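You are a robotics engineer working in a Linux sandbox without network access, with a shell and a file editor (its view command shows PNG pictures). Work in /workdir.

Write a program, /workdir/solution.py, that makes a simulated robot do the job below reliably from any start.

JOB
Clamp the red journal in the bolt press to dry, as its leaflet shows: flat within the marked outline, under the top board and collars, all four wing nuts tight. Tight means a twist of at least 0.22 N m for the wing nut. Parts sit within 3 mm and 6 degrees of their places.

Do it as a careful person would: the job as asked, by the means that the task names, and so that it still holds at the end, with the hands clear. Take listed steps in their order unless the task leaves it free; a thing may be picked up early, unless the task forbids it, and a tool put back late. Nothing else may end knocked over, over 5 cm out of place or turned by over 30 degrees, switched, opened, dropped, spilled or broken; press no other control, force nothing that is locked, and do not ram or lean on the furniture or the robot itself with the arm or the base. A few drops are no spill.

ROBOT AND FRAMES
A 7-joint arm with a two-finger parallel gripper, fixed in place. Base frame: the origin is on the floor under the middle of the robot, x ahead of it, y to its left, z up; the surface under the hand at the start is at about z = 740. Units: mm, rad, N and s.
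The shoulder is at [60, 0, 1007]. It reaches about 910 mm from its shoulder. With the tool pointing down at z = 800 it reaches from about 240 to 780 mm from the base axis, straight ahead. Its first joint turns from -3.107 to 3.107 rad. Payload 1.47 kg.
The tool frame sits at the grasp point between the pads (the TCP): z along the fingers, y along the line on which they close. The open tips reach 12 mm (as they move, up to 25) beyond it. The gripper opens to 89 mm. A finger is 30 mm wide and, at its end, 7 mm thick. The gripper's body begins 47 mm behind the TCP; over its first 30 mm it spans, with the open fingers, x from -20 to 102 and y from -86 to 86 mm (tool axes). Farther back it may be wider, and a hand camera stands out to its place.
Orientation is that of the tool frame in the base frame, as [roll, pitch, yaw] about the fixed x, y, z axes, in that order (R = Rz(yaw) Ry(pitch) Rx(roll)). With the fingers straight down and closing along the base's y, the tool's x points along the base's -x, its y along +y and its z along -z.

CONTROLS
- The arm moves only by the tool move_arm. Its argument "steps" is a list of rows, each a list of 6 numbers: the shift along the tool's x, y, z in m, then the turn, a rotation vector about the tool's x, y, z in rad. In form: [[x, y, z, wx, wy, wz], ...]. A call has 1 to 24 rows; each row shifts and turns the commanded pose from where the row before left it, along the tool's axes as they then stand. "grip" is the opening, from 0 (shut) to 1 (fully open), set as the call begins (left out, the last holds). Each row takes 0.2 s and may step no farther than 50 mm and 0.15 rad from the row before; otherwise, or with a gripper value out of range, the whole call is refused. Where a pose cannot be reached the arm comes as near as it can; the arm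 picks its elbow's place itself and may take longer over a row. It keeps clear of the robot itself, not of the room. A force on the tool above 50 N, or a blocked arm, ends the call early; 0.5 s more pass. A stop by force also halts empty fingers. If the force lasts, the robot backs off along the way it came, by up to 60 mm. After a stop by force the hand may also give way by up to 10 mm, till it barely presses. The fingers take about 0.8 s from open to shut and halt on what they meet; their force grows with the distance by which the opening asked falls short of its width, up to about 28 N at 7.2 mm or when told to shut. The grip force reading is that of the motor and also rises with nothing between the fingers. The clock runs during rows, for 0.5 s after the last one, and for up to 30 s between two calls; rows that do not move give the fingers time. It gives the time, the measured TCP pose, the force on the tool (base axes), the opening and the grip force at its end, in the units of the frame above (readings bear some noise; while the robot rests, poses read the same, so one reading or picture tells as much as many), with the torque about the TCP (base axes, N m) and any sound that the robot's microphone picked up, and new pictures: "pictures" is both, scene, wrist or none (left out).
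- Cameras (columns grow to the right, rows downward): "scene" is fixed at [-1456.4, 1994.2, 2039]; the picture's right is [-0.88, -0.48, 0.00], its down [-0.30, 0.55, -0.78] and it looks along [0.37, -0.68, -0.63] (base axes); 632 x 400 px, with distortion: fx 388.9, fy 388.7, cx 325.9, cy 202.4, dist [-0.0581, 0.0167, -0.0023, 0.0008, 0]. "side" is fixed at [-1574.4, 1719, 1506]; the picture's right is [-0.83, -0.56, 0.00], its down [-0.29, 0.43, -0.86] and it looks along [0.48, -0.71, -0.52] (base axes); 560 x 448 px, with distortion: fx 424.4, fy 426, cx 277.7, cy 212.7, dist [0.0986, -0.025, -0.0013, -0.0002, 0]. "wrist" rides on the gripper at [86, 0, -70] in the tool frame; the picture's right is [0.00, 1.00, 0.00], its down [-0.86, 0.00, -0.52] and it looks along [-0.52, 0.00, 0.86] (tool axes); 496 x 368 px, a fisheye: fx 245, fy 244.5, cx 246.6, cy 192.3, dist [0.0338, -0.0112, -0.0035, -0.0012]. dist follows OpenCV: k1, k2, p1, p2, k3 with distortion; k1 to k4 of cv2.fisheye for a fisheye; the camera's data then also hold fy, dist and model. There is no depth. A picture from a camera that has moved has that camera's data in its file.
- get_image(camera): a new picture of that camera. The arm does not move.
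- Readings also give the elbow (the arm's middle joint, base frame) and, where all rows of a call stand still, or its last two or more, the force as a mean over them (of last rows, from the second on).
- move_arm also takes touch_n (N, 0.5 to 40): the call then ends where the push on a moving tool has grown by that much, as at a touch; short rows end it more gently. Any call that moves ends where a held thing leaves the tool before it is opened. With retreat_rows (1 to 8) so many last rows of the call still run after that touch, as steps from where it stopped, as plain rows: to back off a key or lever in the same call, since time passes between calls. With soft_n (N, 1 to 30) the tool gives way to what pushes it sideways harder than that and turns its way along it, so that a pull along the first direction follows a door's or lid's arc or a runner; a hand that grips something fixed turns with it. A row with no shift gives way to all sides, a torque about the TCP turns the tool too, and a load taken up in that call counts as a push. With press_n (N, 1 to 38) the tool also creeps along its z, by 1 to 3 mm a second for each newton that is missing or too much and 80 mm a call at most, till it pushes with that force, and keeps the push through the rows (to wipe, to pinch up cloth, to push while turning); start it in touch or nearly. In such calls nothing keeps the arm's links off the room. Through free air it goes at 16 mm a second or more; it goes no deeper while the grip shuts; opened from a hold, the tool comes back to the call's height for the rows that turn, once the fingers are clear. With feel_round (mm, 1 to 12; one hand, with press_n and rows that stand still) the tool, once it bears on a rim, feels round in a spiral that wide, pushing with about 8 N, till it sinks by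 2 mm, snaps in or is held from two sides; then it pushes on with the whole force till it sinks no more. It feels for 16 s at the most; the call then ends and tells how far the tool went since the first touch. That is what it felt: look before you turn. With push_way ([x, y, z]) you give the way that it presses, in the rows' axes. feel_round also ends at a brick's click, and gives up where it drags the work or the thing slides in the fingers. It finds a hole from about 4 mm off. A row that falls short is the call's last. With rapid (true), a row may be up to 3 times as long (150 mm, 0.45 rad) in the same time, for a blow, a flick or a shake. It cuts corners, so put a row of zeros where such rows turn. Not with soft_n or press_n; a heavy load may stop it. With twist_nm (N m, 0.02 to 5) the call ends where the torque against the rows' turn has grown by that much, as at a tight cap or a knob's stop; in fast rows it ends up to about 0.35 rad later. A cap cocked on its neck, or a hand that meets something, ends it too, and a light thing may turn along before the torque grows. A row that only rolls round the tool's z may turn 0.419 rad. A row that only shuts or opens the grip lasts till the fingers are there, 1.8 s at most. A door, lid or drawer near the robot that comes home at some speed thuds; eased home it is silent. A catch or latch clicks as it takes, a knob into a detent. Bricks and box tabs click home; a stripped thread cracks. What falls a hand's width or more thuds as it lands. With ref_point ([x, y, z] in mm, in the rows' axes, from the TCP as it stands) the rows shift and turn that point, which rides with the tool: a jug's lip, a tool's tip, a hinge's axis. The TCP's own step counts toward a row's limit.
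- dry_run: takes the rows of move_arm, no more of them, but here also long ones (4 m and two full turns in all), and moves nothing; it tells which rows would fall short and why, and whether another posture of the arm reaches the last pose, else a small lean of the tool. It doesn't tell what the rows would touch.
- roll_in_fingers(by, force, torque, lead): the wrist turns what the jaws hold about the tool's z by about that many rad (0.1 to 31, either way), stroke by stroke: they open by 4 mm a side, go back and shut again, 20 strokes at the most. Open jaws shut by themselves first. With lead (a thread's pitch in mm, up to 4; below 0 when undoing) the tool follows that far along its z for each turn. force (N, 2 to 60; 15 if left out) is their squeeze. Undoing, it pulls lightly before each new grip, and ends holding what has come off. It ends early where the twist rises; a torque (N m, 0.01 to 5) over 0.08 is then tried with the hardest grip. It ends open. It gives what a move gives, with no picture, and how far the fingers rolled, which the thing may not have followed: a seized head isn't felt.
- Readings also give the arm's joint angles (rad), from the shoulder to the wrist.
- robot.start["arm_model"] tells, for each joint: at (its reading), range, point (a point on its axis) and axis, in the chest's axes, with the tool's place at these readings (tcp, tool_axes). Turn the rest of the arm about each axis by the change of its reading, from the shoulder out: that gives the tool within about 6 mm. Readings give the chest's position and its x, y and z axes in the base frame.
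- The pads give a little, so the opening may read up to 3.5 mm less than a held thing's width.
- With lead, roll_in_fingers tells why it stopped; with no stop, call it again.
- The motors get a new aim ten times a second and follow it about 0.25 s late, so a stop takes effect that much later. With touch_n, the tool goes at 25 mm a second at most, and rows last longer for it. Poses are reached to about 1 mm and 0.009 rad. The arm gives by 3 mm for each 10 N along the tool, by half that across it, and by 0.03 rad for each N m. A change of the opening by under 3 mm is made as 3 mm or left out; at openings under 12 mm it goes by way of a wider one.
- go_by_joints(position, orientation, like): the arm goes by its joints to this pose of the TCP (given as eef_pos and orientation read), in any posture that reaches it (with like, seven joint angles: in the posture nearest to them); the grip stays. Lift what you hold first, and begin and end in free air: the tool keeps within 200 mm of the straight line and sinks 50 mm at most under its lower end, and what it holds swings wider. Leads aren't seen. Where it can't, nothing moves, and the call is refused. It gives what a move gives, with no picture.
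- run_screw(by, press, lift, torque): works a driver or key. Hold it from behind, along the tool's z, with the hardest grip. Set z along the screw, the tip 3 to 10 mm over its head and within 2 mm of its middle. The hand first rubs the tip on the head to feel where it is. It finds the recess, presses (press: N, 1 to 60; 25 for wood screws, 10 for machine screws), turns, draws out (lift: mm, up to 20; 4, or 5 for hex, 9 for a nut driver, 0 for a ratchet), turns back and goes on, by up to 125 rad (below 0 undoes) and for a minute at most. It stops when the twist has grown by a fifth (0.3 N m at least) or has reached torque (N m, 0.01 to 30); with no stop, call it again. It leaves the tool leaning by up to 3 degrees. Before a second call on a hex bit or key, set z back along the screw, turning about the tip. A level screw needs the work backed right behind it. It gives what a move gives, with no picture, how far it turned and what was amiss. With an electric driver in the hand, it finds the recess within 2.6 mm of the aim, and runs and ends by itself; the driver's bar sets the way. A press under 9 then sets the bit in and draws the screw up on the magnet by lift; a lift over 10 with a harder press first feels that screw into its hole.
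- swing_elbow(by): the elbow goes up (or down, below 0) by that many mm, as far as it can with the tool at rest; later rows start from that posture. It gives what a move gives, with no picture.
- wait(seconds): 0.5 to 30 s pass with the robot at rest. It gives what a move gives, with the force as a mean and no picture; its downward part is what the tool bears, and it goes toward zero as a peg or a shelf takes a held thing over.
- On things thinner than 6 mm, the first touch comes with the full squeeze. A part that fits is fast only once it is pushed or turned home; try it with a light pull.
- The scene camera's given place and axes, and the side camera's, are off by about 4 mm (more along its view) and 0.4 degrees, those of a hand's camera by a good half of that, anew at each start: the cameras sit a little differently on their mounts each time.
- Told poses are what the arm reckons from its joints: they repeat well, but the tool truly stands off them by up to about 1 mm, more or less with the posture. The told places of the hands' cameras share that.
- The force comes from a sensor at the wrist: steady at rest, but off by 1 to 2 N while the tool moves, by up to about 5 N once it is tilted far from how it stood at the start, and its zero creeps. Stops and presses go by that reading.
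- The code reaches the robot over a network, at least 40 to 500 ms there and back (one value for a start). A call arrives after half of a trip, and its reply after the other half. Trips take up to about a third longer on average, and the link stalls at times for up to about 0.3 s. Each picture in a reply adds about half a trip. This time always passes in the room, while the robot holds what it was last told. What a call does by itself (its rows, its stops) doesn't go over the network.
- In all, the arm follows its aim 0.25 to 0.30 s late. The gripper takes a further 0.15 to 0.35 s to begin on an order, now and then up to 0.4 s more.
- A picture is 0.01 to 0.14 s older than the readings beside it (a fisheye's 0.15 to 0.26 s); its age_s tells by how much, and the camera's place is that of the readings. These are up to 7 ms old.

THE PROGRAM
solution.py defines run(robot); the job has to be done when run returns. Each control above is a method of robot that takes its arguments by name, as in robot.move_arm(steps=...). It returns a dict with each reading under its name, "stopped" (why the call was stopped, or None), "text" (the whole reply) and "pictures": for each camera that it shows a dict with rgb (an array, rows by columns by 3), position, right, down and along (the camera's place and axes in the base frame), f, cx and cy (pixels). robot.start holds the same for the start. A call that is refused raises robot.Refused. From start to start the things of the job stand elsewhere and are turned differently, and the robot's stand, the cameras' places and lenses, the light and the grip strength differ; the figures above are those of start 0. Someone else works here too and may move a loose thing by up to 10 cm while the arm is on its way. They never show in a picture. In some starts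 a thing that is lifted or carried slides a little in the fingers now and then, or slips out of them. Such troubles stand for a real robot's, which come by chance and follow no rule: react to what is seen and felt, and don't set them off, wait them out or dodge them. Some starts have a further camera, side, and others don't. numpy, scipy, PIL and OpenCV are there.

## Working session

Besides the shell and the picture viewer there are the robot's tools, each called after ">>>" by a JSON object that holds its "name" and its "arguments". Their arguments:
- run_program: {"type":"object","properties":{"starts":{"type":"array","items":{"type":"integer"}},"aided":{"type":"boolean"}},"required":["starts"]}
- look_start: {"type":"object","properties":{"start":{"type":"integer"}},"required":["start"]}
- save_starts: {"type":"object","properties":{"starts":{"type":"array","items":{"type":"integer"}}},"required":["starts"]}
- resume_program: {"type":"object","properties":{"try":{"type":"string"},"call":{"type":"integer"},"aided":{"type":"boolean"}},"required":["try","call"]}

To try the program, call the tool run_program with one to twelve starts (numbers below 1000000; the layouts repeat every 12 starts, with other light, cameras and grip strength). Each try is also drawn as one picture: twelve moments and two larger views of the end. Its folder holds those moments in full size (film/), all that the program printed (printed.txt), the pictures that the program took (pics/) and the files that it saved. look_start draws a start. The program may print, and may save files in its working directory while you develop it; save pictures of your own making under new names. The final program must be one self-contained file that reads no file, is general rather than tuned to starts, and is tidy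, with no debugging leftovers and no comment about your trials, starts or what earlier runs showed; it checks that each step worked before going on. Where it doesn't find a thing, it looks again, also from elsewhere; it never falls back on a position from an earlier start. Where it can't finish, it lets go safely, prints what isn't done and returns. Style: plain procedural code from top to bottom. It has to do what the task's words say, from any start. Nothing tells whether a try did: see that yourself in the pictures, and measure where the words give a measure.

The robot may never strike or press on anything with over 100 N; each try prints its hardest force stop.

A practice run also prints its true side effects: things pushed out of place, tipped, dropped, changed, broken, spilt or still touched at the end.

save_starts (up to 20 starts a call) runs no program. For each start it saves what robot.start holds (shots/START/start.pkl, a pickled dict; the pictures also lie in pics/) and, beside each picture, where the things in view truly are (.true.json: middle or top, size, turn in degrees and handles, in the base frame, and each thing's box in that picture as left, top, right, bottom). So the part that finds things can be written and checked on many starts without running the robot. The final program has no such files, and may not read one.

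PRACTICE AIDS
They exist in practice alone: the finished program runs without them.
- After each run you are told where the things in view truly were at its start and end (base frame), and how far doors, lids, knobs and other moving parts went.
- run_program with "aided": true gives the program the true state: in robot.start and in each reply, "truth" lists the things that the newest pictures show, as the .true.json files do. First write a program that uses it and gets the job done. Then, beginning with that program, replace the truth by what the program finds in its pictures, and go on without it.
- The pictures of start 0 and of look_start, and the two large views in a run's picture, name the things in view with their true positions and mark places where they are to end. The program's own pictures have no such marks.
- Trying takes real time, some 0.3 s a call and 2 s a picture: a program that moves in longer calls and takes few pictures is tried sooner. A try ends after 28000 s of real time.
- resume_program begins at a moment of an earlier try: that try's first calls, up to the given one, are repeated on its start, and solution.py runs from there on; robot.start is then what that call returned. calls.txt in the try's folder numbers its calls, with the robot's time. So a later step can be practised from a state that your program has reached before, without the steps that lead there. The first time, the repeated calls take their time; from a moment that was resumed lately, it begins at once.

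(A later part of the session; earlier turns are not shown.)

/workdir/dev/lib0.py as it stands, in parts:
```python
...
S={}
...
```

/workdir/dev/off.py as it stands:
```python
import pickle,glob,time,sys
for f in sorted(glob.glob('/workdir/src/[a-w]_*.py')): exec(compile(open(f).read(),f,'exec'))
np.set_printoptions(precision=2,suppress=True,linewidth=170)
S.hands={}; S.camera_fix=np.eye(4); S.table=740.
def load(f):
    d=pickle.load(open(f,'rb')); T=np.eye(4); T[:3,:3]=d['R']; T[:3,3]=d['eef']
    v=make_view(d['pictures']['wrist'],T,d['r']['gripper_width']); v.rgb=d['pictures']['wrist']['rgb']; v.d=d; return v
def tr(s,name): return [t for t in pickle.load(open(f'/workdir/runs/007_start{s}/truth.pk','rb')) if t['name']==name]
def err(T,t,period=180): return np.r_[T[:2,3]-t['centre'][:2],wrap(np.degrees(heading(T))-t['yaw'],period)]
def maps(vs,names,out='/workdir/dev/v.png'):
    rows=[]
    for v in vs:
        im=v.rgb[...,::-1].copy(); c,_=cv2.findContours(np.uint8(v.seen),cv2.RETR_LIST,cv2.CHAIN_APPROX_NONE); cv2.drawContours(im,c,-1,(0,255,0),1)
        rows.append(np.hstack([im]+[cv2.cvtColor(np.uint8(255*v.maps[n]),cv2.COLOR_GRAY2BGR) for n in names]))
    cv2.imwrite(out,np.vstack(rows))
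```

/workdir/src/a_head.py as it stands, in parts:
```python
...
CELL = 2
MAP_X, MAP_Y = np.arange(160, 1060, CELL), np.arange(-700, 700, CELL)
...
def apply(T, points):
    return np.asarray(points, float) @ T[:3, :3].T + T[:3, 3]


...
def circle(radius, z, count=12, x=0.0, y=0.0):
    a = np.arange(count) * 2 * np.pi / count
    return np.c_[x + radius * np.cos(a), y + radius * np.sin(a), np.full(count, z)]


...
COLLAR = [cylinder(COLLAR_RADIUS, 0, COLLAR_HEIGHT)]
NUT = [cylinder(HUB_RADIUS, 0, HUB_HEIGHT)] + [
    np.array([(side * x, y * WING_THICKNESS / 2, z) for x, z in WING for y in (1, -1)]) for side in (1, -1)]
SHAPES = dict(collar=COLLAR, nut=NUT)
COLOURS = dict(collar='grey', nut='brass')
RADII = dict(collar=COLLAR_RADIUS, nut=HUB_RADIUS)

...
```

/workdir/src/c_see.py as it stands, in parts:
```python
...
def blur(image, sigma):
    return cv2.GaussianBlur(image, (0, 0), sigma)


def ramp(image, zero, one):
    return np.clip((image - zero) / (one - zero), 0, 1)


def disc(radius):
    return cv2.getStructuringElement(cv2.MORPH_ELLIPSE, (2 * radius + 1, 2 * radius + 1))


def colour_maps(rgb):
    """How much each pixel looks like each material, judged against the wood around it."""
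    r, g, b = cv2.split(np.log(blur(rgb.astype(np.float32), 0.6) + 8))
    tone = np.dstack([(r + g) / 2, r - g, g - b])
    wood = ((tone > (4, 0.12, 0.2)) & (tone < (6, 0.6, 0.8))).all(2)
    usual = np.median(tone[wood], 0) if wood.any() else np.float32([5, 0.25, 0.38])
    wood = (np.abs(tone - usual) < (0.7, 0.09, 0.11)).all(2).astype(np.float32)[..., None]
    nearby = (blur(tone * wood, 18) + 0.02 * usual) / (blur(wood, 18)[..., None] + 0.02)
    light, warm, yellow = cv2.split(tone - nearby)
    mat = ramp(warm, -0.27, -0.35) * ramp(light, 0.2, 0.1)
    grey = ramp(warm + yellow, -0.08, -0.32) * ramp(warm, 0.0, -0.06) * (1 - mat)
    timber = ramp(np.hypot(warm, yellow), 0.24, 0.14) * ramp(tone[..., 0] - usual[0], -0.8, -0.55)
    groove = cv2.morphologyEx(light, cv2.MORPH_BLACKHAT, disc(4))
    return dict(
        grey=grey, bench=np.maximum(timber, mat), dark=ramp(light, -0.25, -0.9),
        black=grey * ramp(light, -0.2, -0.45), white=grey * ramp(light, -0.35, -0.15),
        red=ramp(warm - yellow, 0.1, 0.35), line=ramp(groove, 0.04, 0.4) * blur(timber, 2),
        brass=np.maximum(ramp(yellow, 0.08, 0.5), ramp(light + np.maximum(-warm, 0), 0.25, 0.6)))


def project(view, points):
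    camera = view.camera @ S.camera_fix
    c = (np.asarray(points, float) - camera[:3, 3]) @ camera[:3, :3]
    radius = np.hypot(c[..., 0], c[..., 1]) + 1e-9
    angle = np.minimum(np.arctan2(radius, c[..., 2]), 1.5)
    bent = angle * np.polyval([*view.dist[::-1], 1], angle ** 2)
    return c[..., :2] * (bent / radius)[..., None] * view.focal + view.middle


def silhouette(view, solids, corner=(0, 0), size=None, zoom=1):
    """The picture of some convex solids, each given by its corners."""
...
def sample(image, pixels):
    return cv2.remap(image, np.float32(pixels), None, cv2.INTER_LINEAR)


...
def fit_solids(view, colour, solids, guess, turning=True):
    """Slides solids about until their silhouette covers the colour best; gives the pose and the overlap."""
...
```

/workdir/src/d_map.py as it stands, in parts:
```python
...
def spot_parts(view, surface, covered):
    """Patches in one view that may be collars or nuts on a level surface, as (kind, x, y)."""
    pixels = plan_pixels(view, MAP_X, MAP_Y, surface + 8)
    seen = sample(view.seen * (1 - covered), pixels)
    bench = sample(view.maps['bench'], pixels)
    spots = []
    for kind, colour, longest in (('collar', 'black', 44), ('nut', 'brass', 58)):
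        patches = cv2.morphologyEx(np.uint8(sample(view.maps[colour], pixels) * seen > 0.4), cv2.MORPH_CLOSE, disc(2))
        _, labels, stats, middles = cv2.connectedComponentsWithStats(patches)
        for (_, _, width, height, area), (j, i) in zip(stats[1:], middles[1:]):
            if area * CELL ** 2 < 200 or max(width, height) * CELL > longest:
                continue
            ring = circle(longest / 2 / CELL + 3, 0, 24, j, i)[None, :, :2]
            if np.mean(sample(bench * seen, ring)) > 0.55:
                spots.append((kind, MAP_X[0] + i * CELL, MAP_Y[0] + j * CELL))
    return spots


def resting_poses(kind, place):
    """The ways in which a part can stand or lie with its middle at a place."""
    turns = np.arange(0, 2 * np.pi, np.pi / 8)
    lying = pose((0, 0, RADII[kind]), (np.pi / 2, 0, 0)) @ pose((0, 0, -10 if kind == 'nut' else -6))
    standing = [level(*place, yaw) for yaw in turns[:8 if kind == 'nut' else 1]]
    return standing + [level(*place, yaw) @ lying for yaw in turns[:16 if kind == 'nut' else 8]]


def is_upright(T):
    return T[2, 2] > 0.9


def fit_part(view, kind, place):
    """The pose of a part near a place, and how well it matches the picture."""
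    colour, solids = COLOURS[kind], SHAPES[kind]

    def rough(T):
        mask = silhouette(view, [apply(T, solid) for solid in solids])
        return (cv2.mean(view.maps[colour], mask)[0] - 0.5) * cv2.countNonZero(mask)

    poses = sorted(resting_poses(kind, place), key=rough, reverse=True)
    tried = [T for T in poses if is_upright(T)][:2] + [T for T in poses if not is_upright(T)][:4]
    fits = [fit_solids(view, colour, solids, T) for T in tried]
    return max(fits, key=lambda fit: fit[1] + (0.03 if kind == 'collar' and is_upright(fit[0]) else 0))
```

View /workdir/dev/v.png

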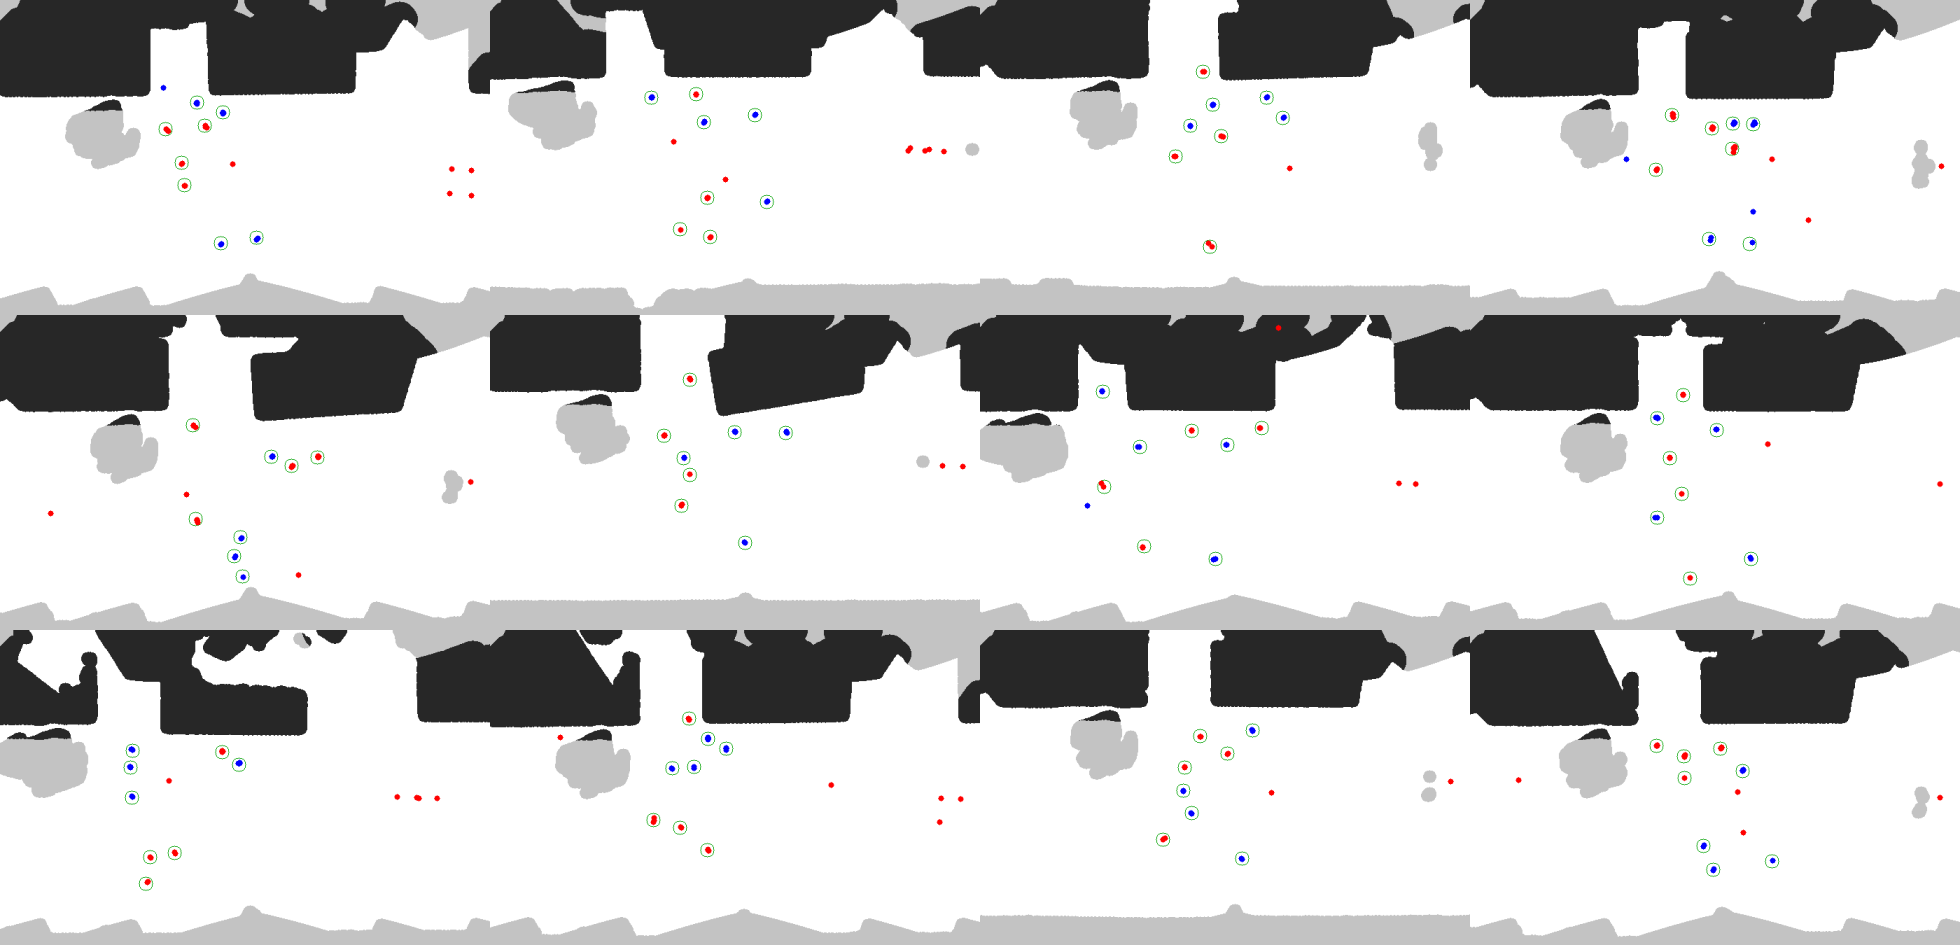

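```bash
cd /workdir; cat > dev/f3.py <<'E'
exec(open('/workdir/dev/off.py').read())
def chans(rgb):
    c=np.log(cv2.GaussianBlur(rgb.astype(np.float32),(0,0),0.6)+8)
    c=np.dstack([c[...,0]*0.5+c[...,1]*0.5,c[...,0]-c[...,1],c[...,1]-c[...,2]])
    m=(c[...,1]>0.12)&(c[...,1]<0.6)&(c[...,2]>0.2)&(c[...,2]<0.8)&(c[...,0]>4)
    return c-np.median(c[m],0)
cm=lambda x,s:cv2.applyColorMap(np.clip(128+x*128/s,0,255).astype(np.uint8),cv2.COLORMAP_TURBO)
rows=[]
for s,i in ((0,4),(0,5),(1,4),(3,4),(5,4),(6,4),(8,4),(10,5),(11,5),(2,5)):
    D=f'runs/007_start{s}/'; S.camera_fix,P=pickle.load(open(D+'fix.pk','rb'))
    v=load(D+f'part{i}.pkl'); t=tr(s,'black collar')[i-4]; c=np.array(t['centre'])+np.r_[P[:2,3]-tr(s,'bolt press')[0]['centre'][:2],0]
    u,w=np.int32(project(v,c)); d=chans(v.rgb); cr=lambda im:cv2.resize(im[w-24:w+24,u-24:u+24],None,fx=4,fy=4,interpolation=cv2.INTER_NEAREST)
    g=lambda n:cv2.cvtColor(np.uint8(255*v.maps[n]),cv2.COLOR_GRAY2BGR)
    rows.append(np.vstack([cr(v.rgb[...,::-1]),cr(cm(d[...,0],2)),cr(cm(d[...,1]+d[...,2],0.6)),cr(g('grey')),cr(g('black'))]))
top=np.hstack(rows)
rows=[]
for a in ('0/sur0','8/sur3'):
    v=load(f'runs/007_start{a}.pkl'); d=chans(v.rgb)
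    rows.append(np.hstack([v.rgb[...,::-1],cm(d[...,0],1.5),cm(d[...,1]-d[...,2],0.4),cv2.cvtColor(np.uint8(255*v.maps['bench']),cv2.COLOR_GRAY2BGR)])[:,:1920])
cv2.imwrite('dev/v.png',np.vstack([top]+rows))
E
python3 dev/f3.py
```

```text
(no output)
```

View /workdir/dev/v.png

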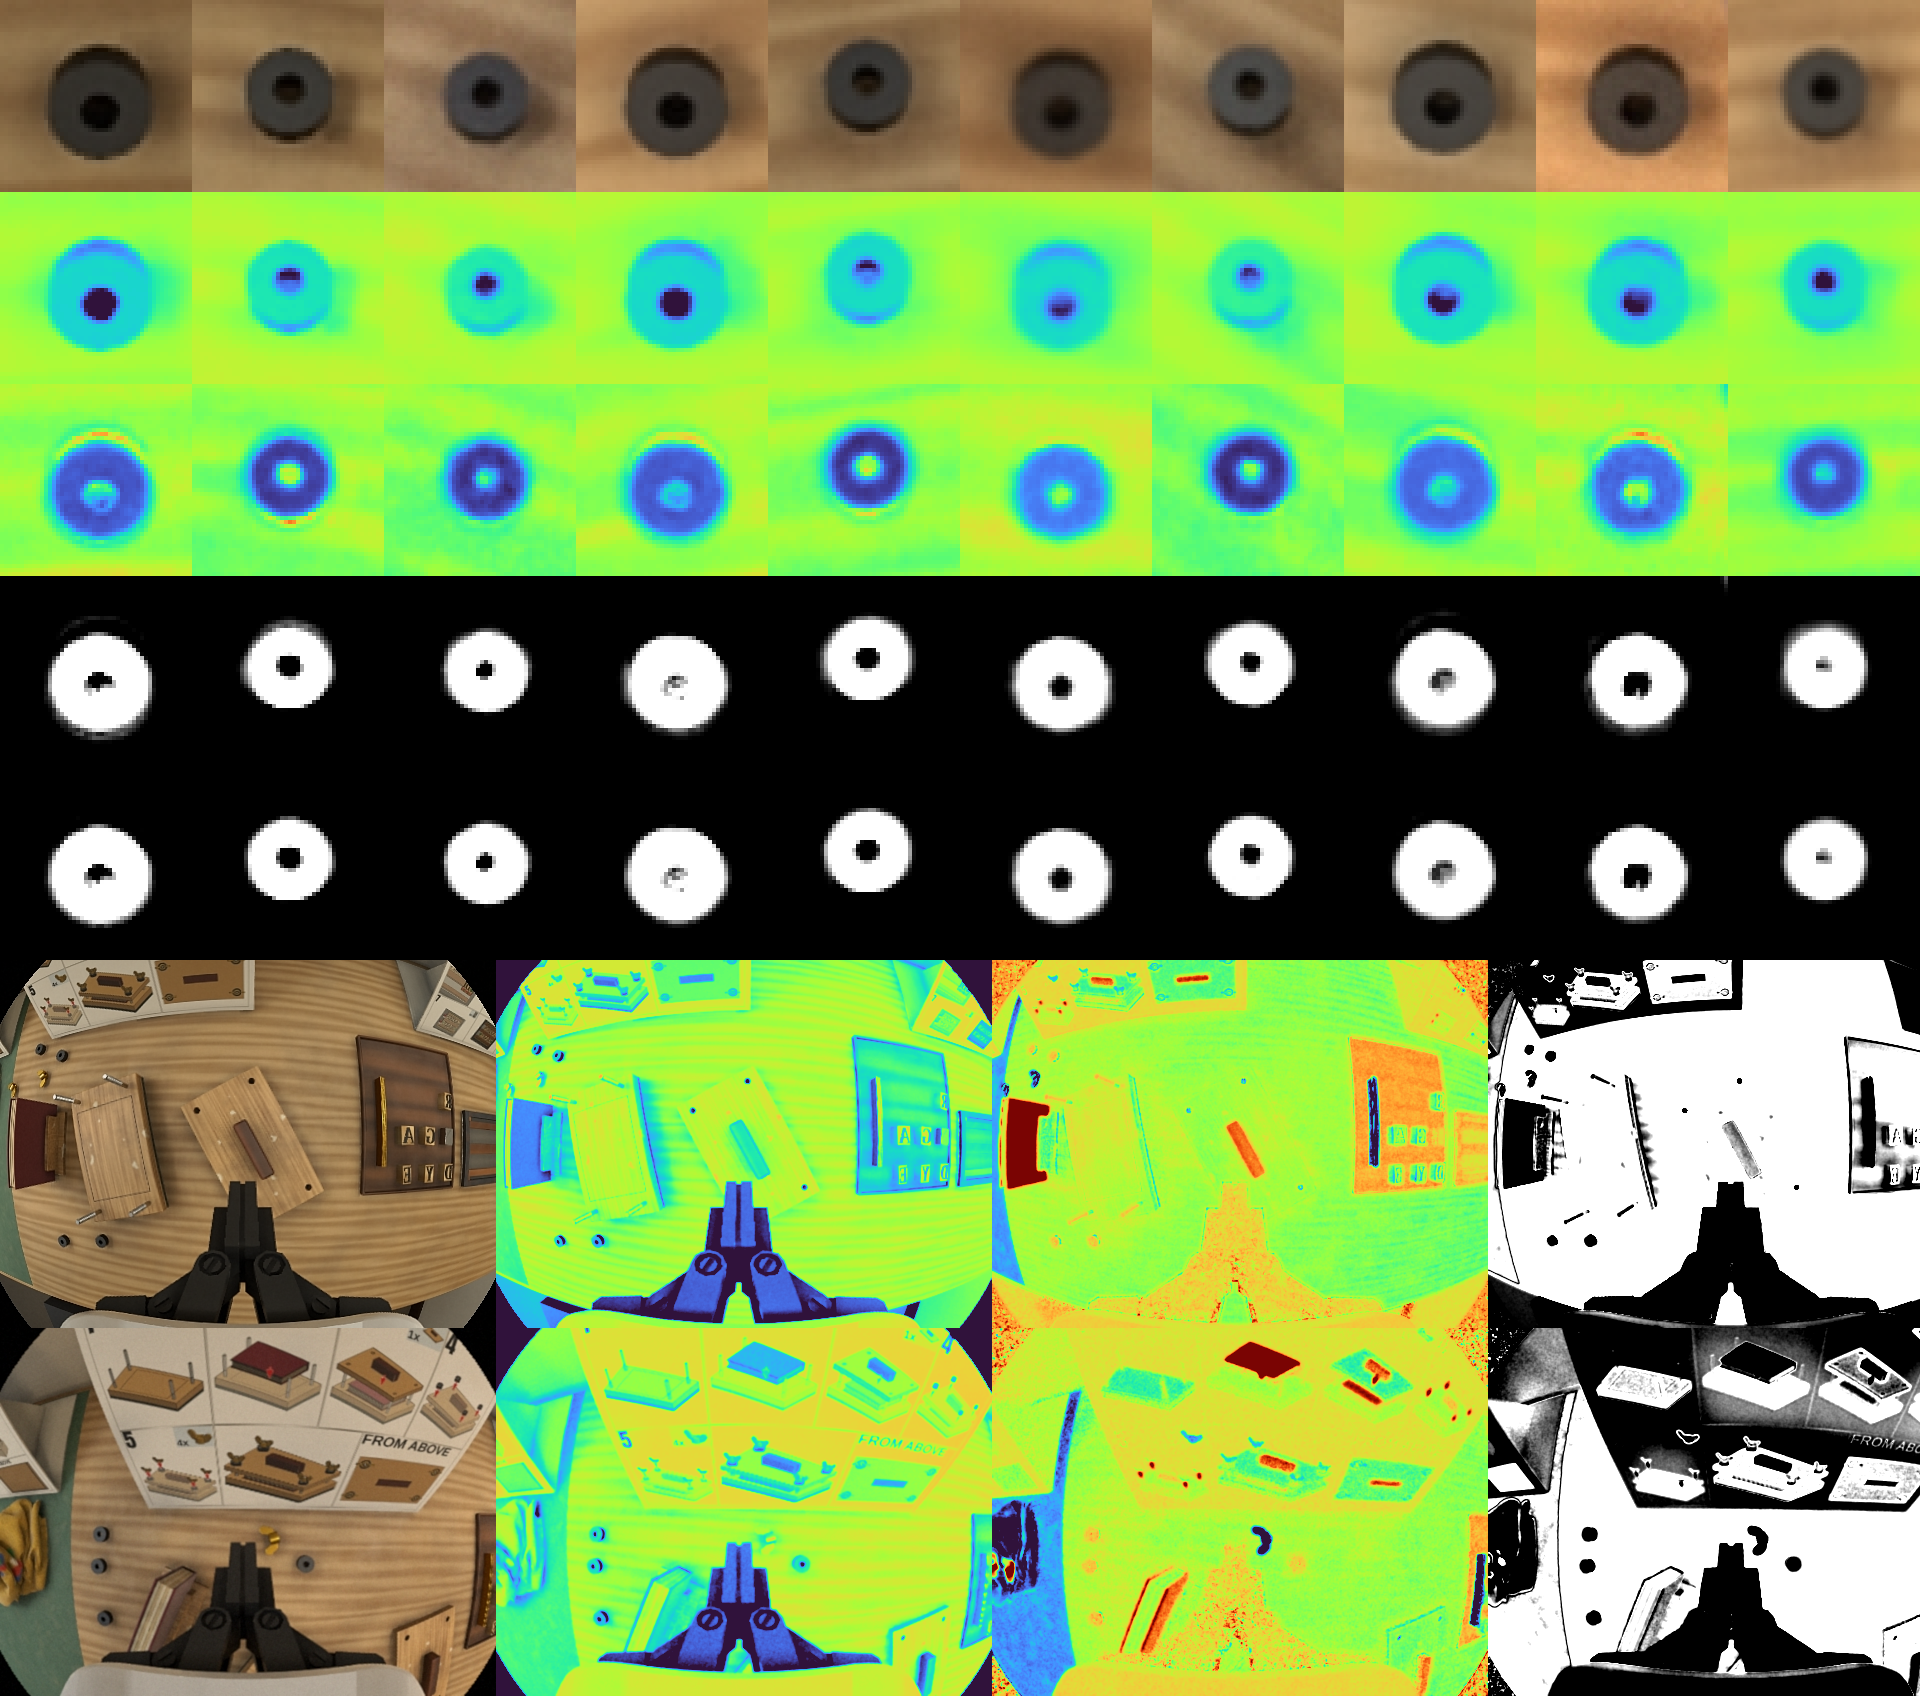

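```bash
cd /workdir; python3 - <<'E'
s=open('src/c_see.py').read()
a=s.index("    tone = np.dstack"); b=s.index("def project")
s=s[:a]+'''    tone = np.dstack([(r + g) / 2, r - g, g - b])
    wood = ((tone > (4, 0.12, 0.2)) & (tone < (6, 0.6, 0.8))).all(2)
    shade, warm, yellow = cv2.split(tone - np.float32(np.median(tone[wood], 0) if wood.any() else (5, 0.25, 0.38)))
    timber = ramp(np.abs(warm + yellow), 0.3, 0.2) * ramp(np.abs(warm - yellow), 0.16, 0.1) * ramp(shade, -0.9, -0.6)
    light = shade - blur(shade * timber, 18) / (blur(timber, 18) + 0.02)
    mat = ramp(warm, -0.27, -0.35) * ramp(light, 0.2, 0.1)
    grey = ramp(warm + yellow, -0.1, -0.34) * ramp(warm, 0.0, -0.06) * (1 - mat)
    gold = ramp(yellow, 0.08, 0.5)
    groove = cv2.morphologyEx(light, cv2.MORPH_BLACKHAT, disc(4))
    return dict(grey=grey, black=grey * ramp(light, -0.2, -0.45), white=grey * ramp(light, -0.35, -0.15),
                gold=gold, brass=np.maximum(gold, ramp(light + np.maximum(-warm, 0), 0.25, 0.6)),
                bench=np.maximum(timber, mat), dark=ramp(light, -0.25, -0.9), red=ramp(warm - yellow, 0.1, 0.35),
                line=ramp(groove, 0.04, 0.4) * blur(timber, 2))


'''+s[b:]
open('src/c_see.py','w').write(s)
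s=open('src/d_map.py').read()
s=s.replace("""    bench = sample(view.maps['bench'], pixels)
    spots = []
    for kind, colour, longest in (('collar', 'black', 44), ('nut', 'brass', 58)):
        patches = cv2.morphologyEx(np.uint8(sample(view.maps[colour], pixels) * seen > 0.4), cv2.MORPH_CLOSE, disc(2))
        _, labels, stats, middles = cv2.connectedComponentsWithStats(patches)
        for (_, _, width, height, area), (j, i) in zip(stats[1:], middles[1:]):
            if area * CELL ** 2 < 200 or max(width, height) * CELL > longest:
                continue
            ring = circle(longest / 2 / CELL + 3, 0, 24, j, i)[None, :, :2]
            if np.mean(sample(bench * seen, ring)) > 0.55:
                spots.append((kind, MAP_X[0] + i * CELL, MAP_Y[0] + j * CELL))
    return spots
""","""    plan = {colour: sample(view.maps[colour], pixels) * seen for colour in ('bench', 'black', 'brass', 'gold')}
    spots = []
    for kind, colour, core, longest in (('collar', 'black', 'black', 40), ('nut', 'brass', 'gold', 58)):
        patches = cv2.morphologyEx(np.uint8(plan[colour] > 0.4), cv2.MORPH_CLOSE, disc(2))
        count, labels, stats, middles = cv2.connectedComponentsWithStats(patches)
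        for label in range(1, count):
            (_, _, width, height, area), (j, i) = stats[label], middles[label]
            if area * CELL ** 2 < 180 or max(width, height) * CELL > longest:
                continue
            around = sample(plan['bench'], circle(longest / 2 / CELL + 3, 0, 24, j, i)[None, :, :2])
            if around.mean() > 0.55 and plan[core][labels == label].mean() > 0.15:
                spots.append((kind, MAP_X[0] + i * CELL, MAP_Y[0] + j * CELL))
    return spots
""")
a=s.index("def fit_part")
s=s[:a]+'''def fit_part(view, kind, place):
    """The pose of a part near a place, and how well it matches the picture."""
    colour = 'brass' if kind == 'nut' else 'grey'

    def lit(T):
        """Of a collar, only what faces up looks grey."""
        return NUT if kind == 'nut' else [COLLAR[0][apply(T, COLLAR[0])[:, 2] > place[2] + 11]]

    def rough(T):
        mask = silhouette(view, [apply(T, solid) for solid in lit(T)])
        return (cv2.mean(view.maps[colour], mask)[0] - 0.5) * cv2.countNonZero(mask)

    poses = sorted(resting_poses(kind, place), key=rough, reverse=True)
    tried = [T for T in poses if is_upright(T)][:2] + [T for T in poses if not is_upright(T)][:4]
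    return max((fit_solids(view, colour, lit(T), T) for T in tried), key=lambda fit: fit[1])


'''
open('src/d_map.py','w').write(s)
s=open('src/a_head.py').read()
s=s.replace("COLOURS = dict(collar='grey', nut='brass')\n","")
open('src/a_head.py','w').write(s)
E
python3 dev/t8.py | sed 's/       / /g'
```

```text
0 board [1.  0.  1.5] 3.38
    [2 2 4 3 2 4 2 4] []
 nut False [-0.49  0.17] 0 0.88 nut False [-0.88  0.47] 1 0.87 nut False [ 1.16 -0.17] 1 0.80 nut False [ 0.91 -0.37] -1 0.85 collar True [0.23 0.02]  0.86 collar True [0.55 1.01]  0.82  t 3.3
1 board [2.   1.   1.13] 3.44
    [2 2 4 3 4 4 3 4] []
 nut False [-1.36 -0.97] 0 0.87 nut False [-0.6  -1.22] 0 0.85 nut False [0.59 0.01] 1 0.85 nut False [-1.31 -0.96] 0 0.87 collar True [-0.26 -0.64]  0.86 collar True [-0.37 -0.52]  0.89  t 3.5
2 board [-1.    0.    0.21] 3.48
    [2 2 4 4 3 4 4 4] []
 nut False [ 0.95 -0.28] 0 0.81 nut True [-0.33 -0.64] -3 0.73 nut False [ 1.02 -0.61] 0 0.83 nut False [ 1.05 -0.32] -2 0.77 collar True [0.8  0.18]  0.85 collar True [1.4  0.39]  0.86  t 3.2
3 board [ 4.   -3.    0.41] 3.41
    [4 4 3 4 1 2 4 4] []
 nut False [0.44 1.2 ] 1 0.85 nut False [-0.02 -0.46] 0 0.87 nut False [-0.13 -0.08] 0 0.84 nut False [0.62 0.02] 1 0.81 collar True [0.32 0.23]  0.88 collar True [0.56 0.84]  0.85  t 3.2
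4 board [ 2.  -1.  -0.7] 3.54
    [4 4 3 4 2 3 1 2] []
 nut False [-0.14  0.04] 1 0.86 nut False [ 0.82 -0.71] -1 0.81 nut False [ 0.56 -0.2 ] 3 0.80 nut False [0.73 0.28] -1 0.84 collar True [0.76 0.82]  0.83 collar True [-0.05  0.19]  0.83  t 3.4
5 board [1.   2.   0.13] 3.50
    [3 2 3 3 4 2 2 3] []
 nut False [2.95 0.8 ] 0 0.84 nut False [0.18 0.77] 1 0.86 nut False [0.31 0.46] 0 0.87 nut False [2.24 1.22] -1 0.83 collar True [ 2.71 -0.25]  0.83 collar True [2.08 0.42]  0.83  t 3.4
6 board [ 2.    4.   -0.25] 3.46
    [2 4 2 4 2 3 4 4] [('collar', 516, 391)]
 nut False [-0.27  0.14] -1 0.76 nut False [ 0.36 -0.25] 0 0.83 nut False [-1.24 -0.28] 0 0.86 nut False [0.59 1.4 ] 2 0.82 collar True [ 0.43 -0.4 ]  0.78 collar True [-0.37 -0.01]  0.86  t 3.4
7 board [2.   2.   0.05] 3.50
    [2 3 1 1 4 3 4 2] []
 nut False [0.13 0.06] -1 0.82 nut False [ 0.82 -1.  ] 1 0.83 nut False [-0.11 -0.41] -1 0.87 nut False [ 0.3  -0.54] 1 0.81 collar True [0.41 0.02]  0.88 collar True [ 1.14 -0.06]  0.86  t 3.3
8 board [ 5.    2.   -0.14] 3.41
    [2 4 2 2 2 3 3 4] []
 nut False [ 0.73 -0.04] -1 0.85 nut False [1.67 0.45] 0 0.85 nut False [0.38 0.5 ] 1 0.85 nut False [-0.16  0.76] 0 0.86 collar True [1.02 1.21]  0.85 collar True [0.84 1.28]  0.89  t 3.3
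9 board [ 2.   -1.    1.23] 3.47
    [2 3 3 3 3 4 4 3] [('nut', 538, -315)]
 nut False [ 0.   -0.93] 2 0.85 nut False [-0.67 -0.72] -1 0.85 nut False [-0.41 -0.25] 2 0.87 nut False [-0.99  1.27] 0 0.84 collar True [-0.68  1.02]  0.84 collar True [-0.41  1.36]  0.88  t 3.2
10 board [-2.    1.    0.77] 3.43
    [3 2 4 4 2 2 4 2] []
 nut False [-0.   -0.29] -1 0.85 nut False [ 1.3  -0.78] 0 0.71 nut False [ 0.78 -0.19] -1 0.85 nut False [0.05 0.39] 1 0.83 collar True [ 1.04 -0.61]  0.81 collar True [0.75 0.54]  0.86  t 3.1
11 board [ 2.    1.   -0.59] 3.36
    [4 1 4 4 2 2 2 4] [('collar', 963, 211), ('nut', 597, -65)]
 nut False [ 1.1  -0.28] 0 0.78 nut False [-0.17 -0.01] 1 0.86 nut False [ 0.93 -1.55] 1 0.83 nut False [ 1.43 -1.37] 2 0.83 collar True [ 0.01 -0.82]  0.83 collar True [ 0.84 -0.55]  0.79  t 2.9
```

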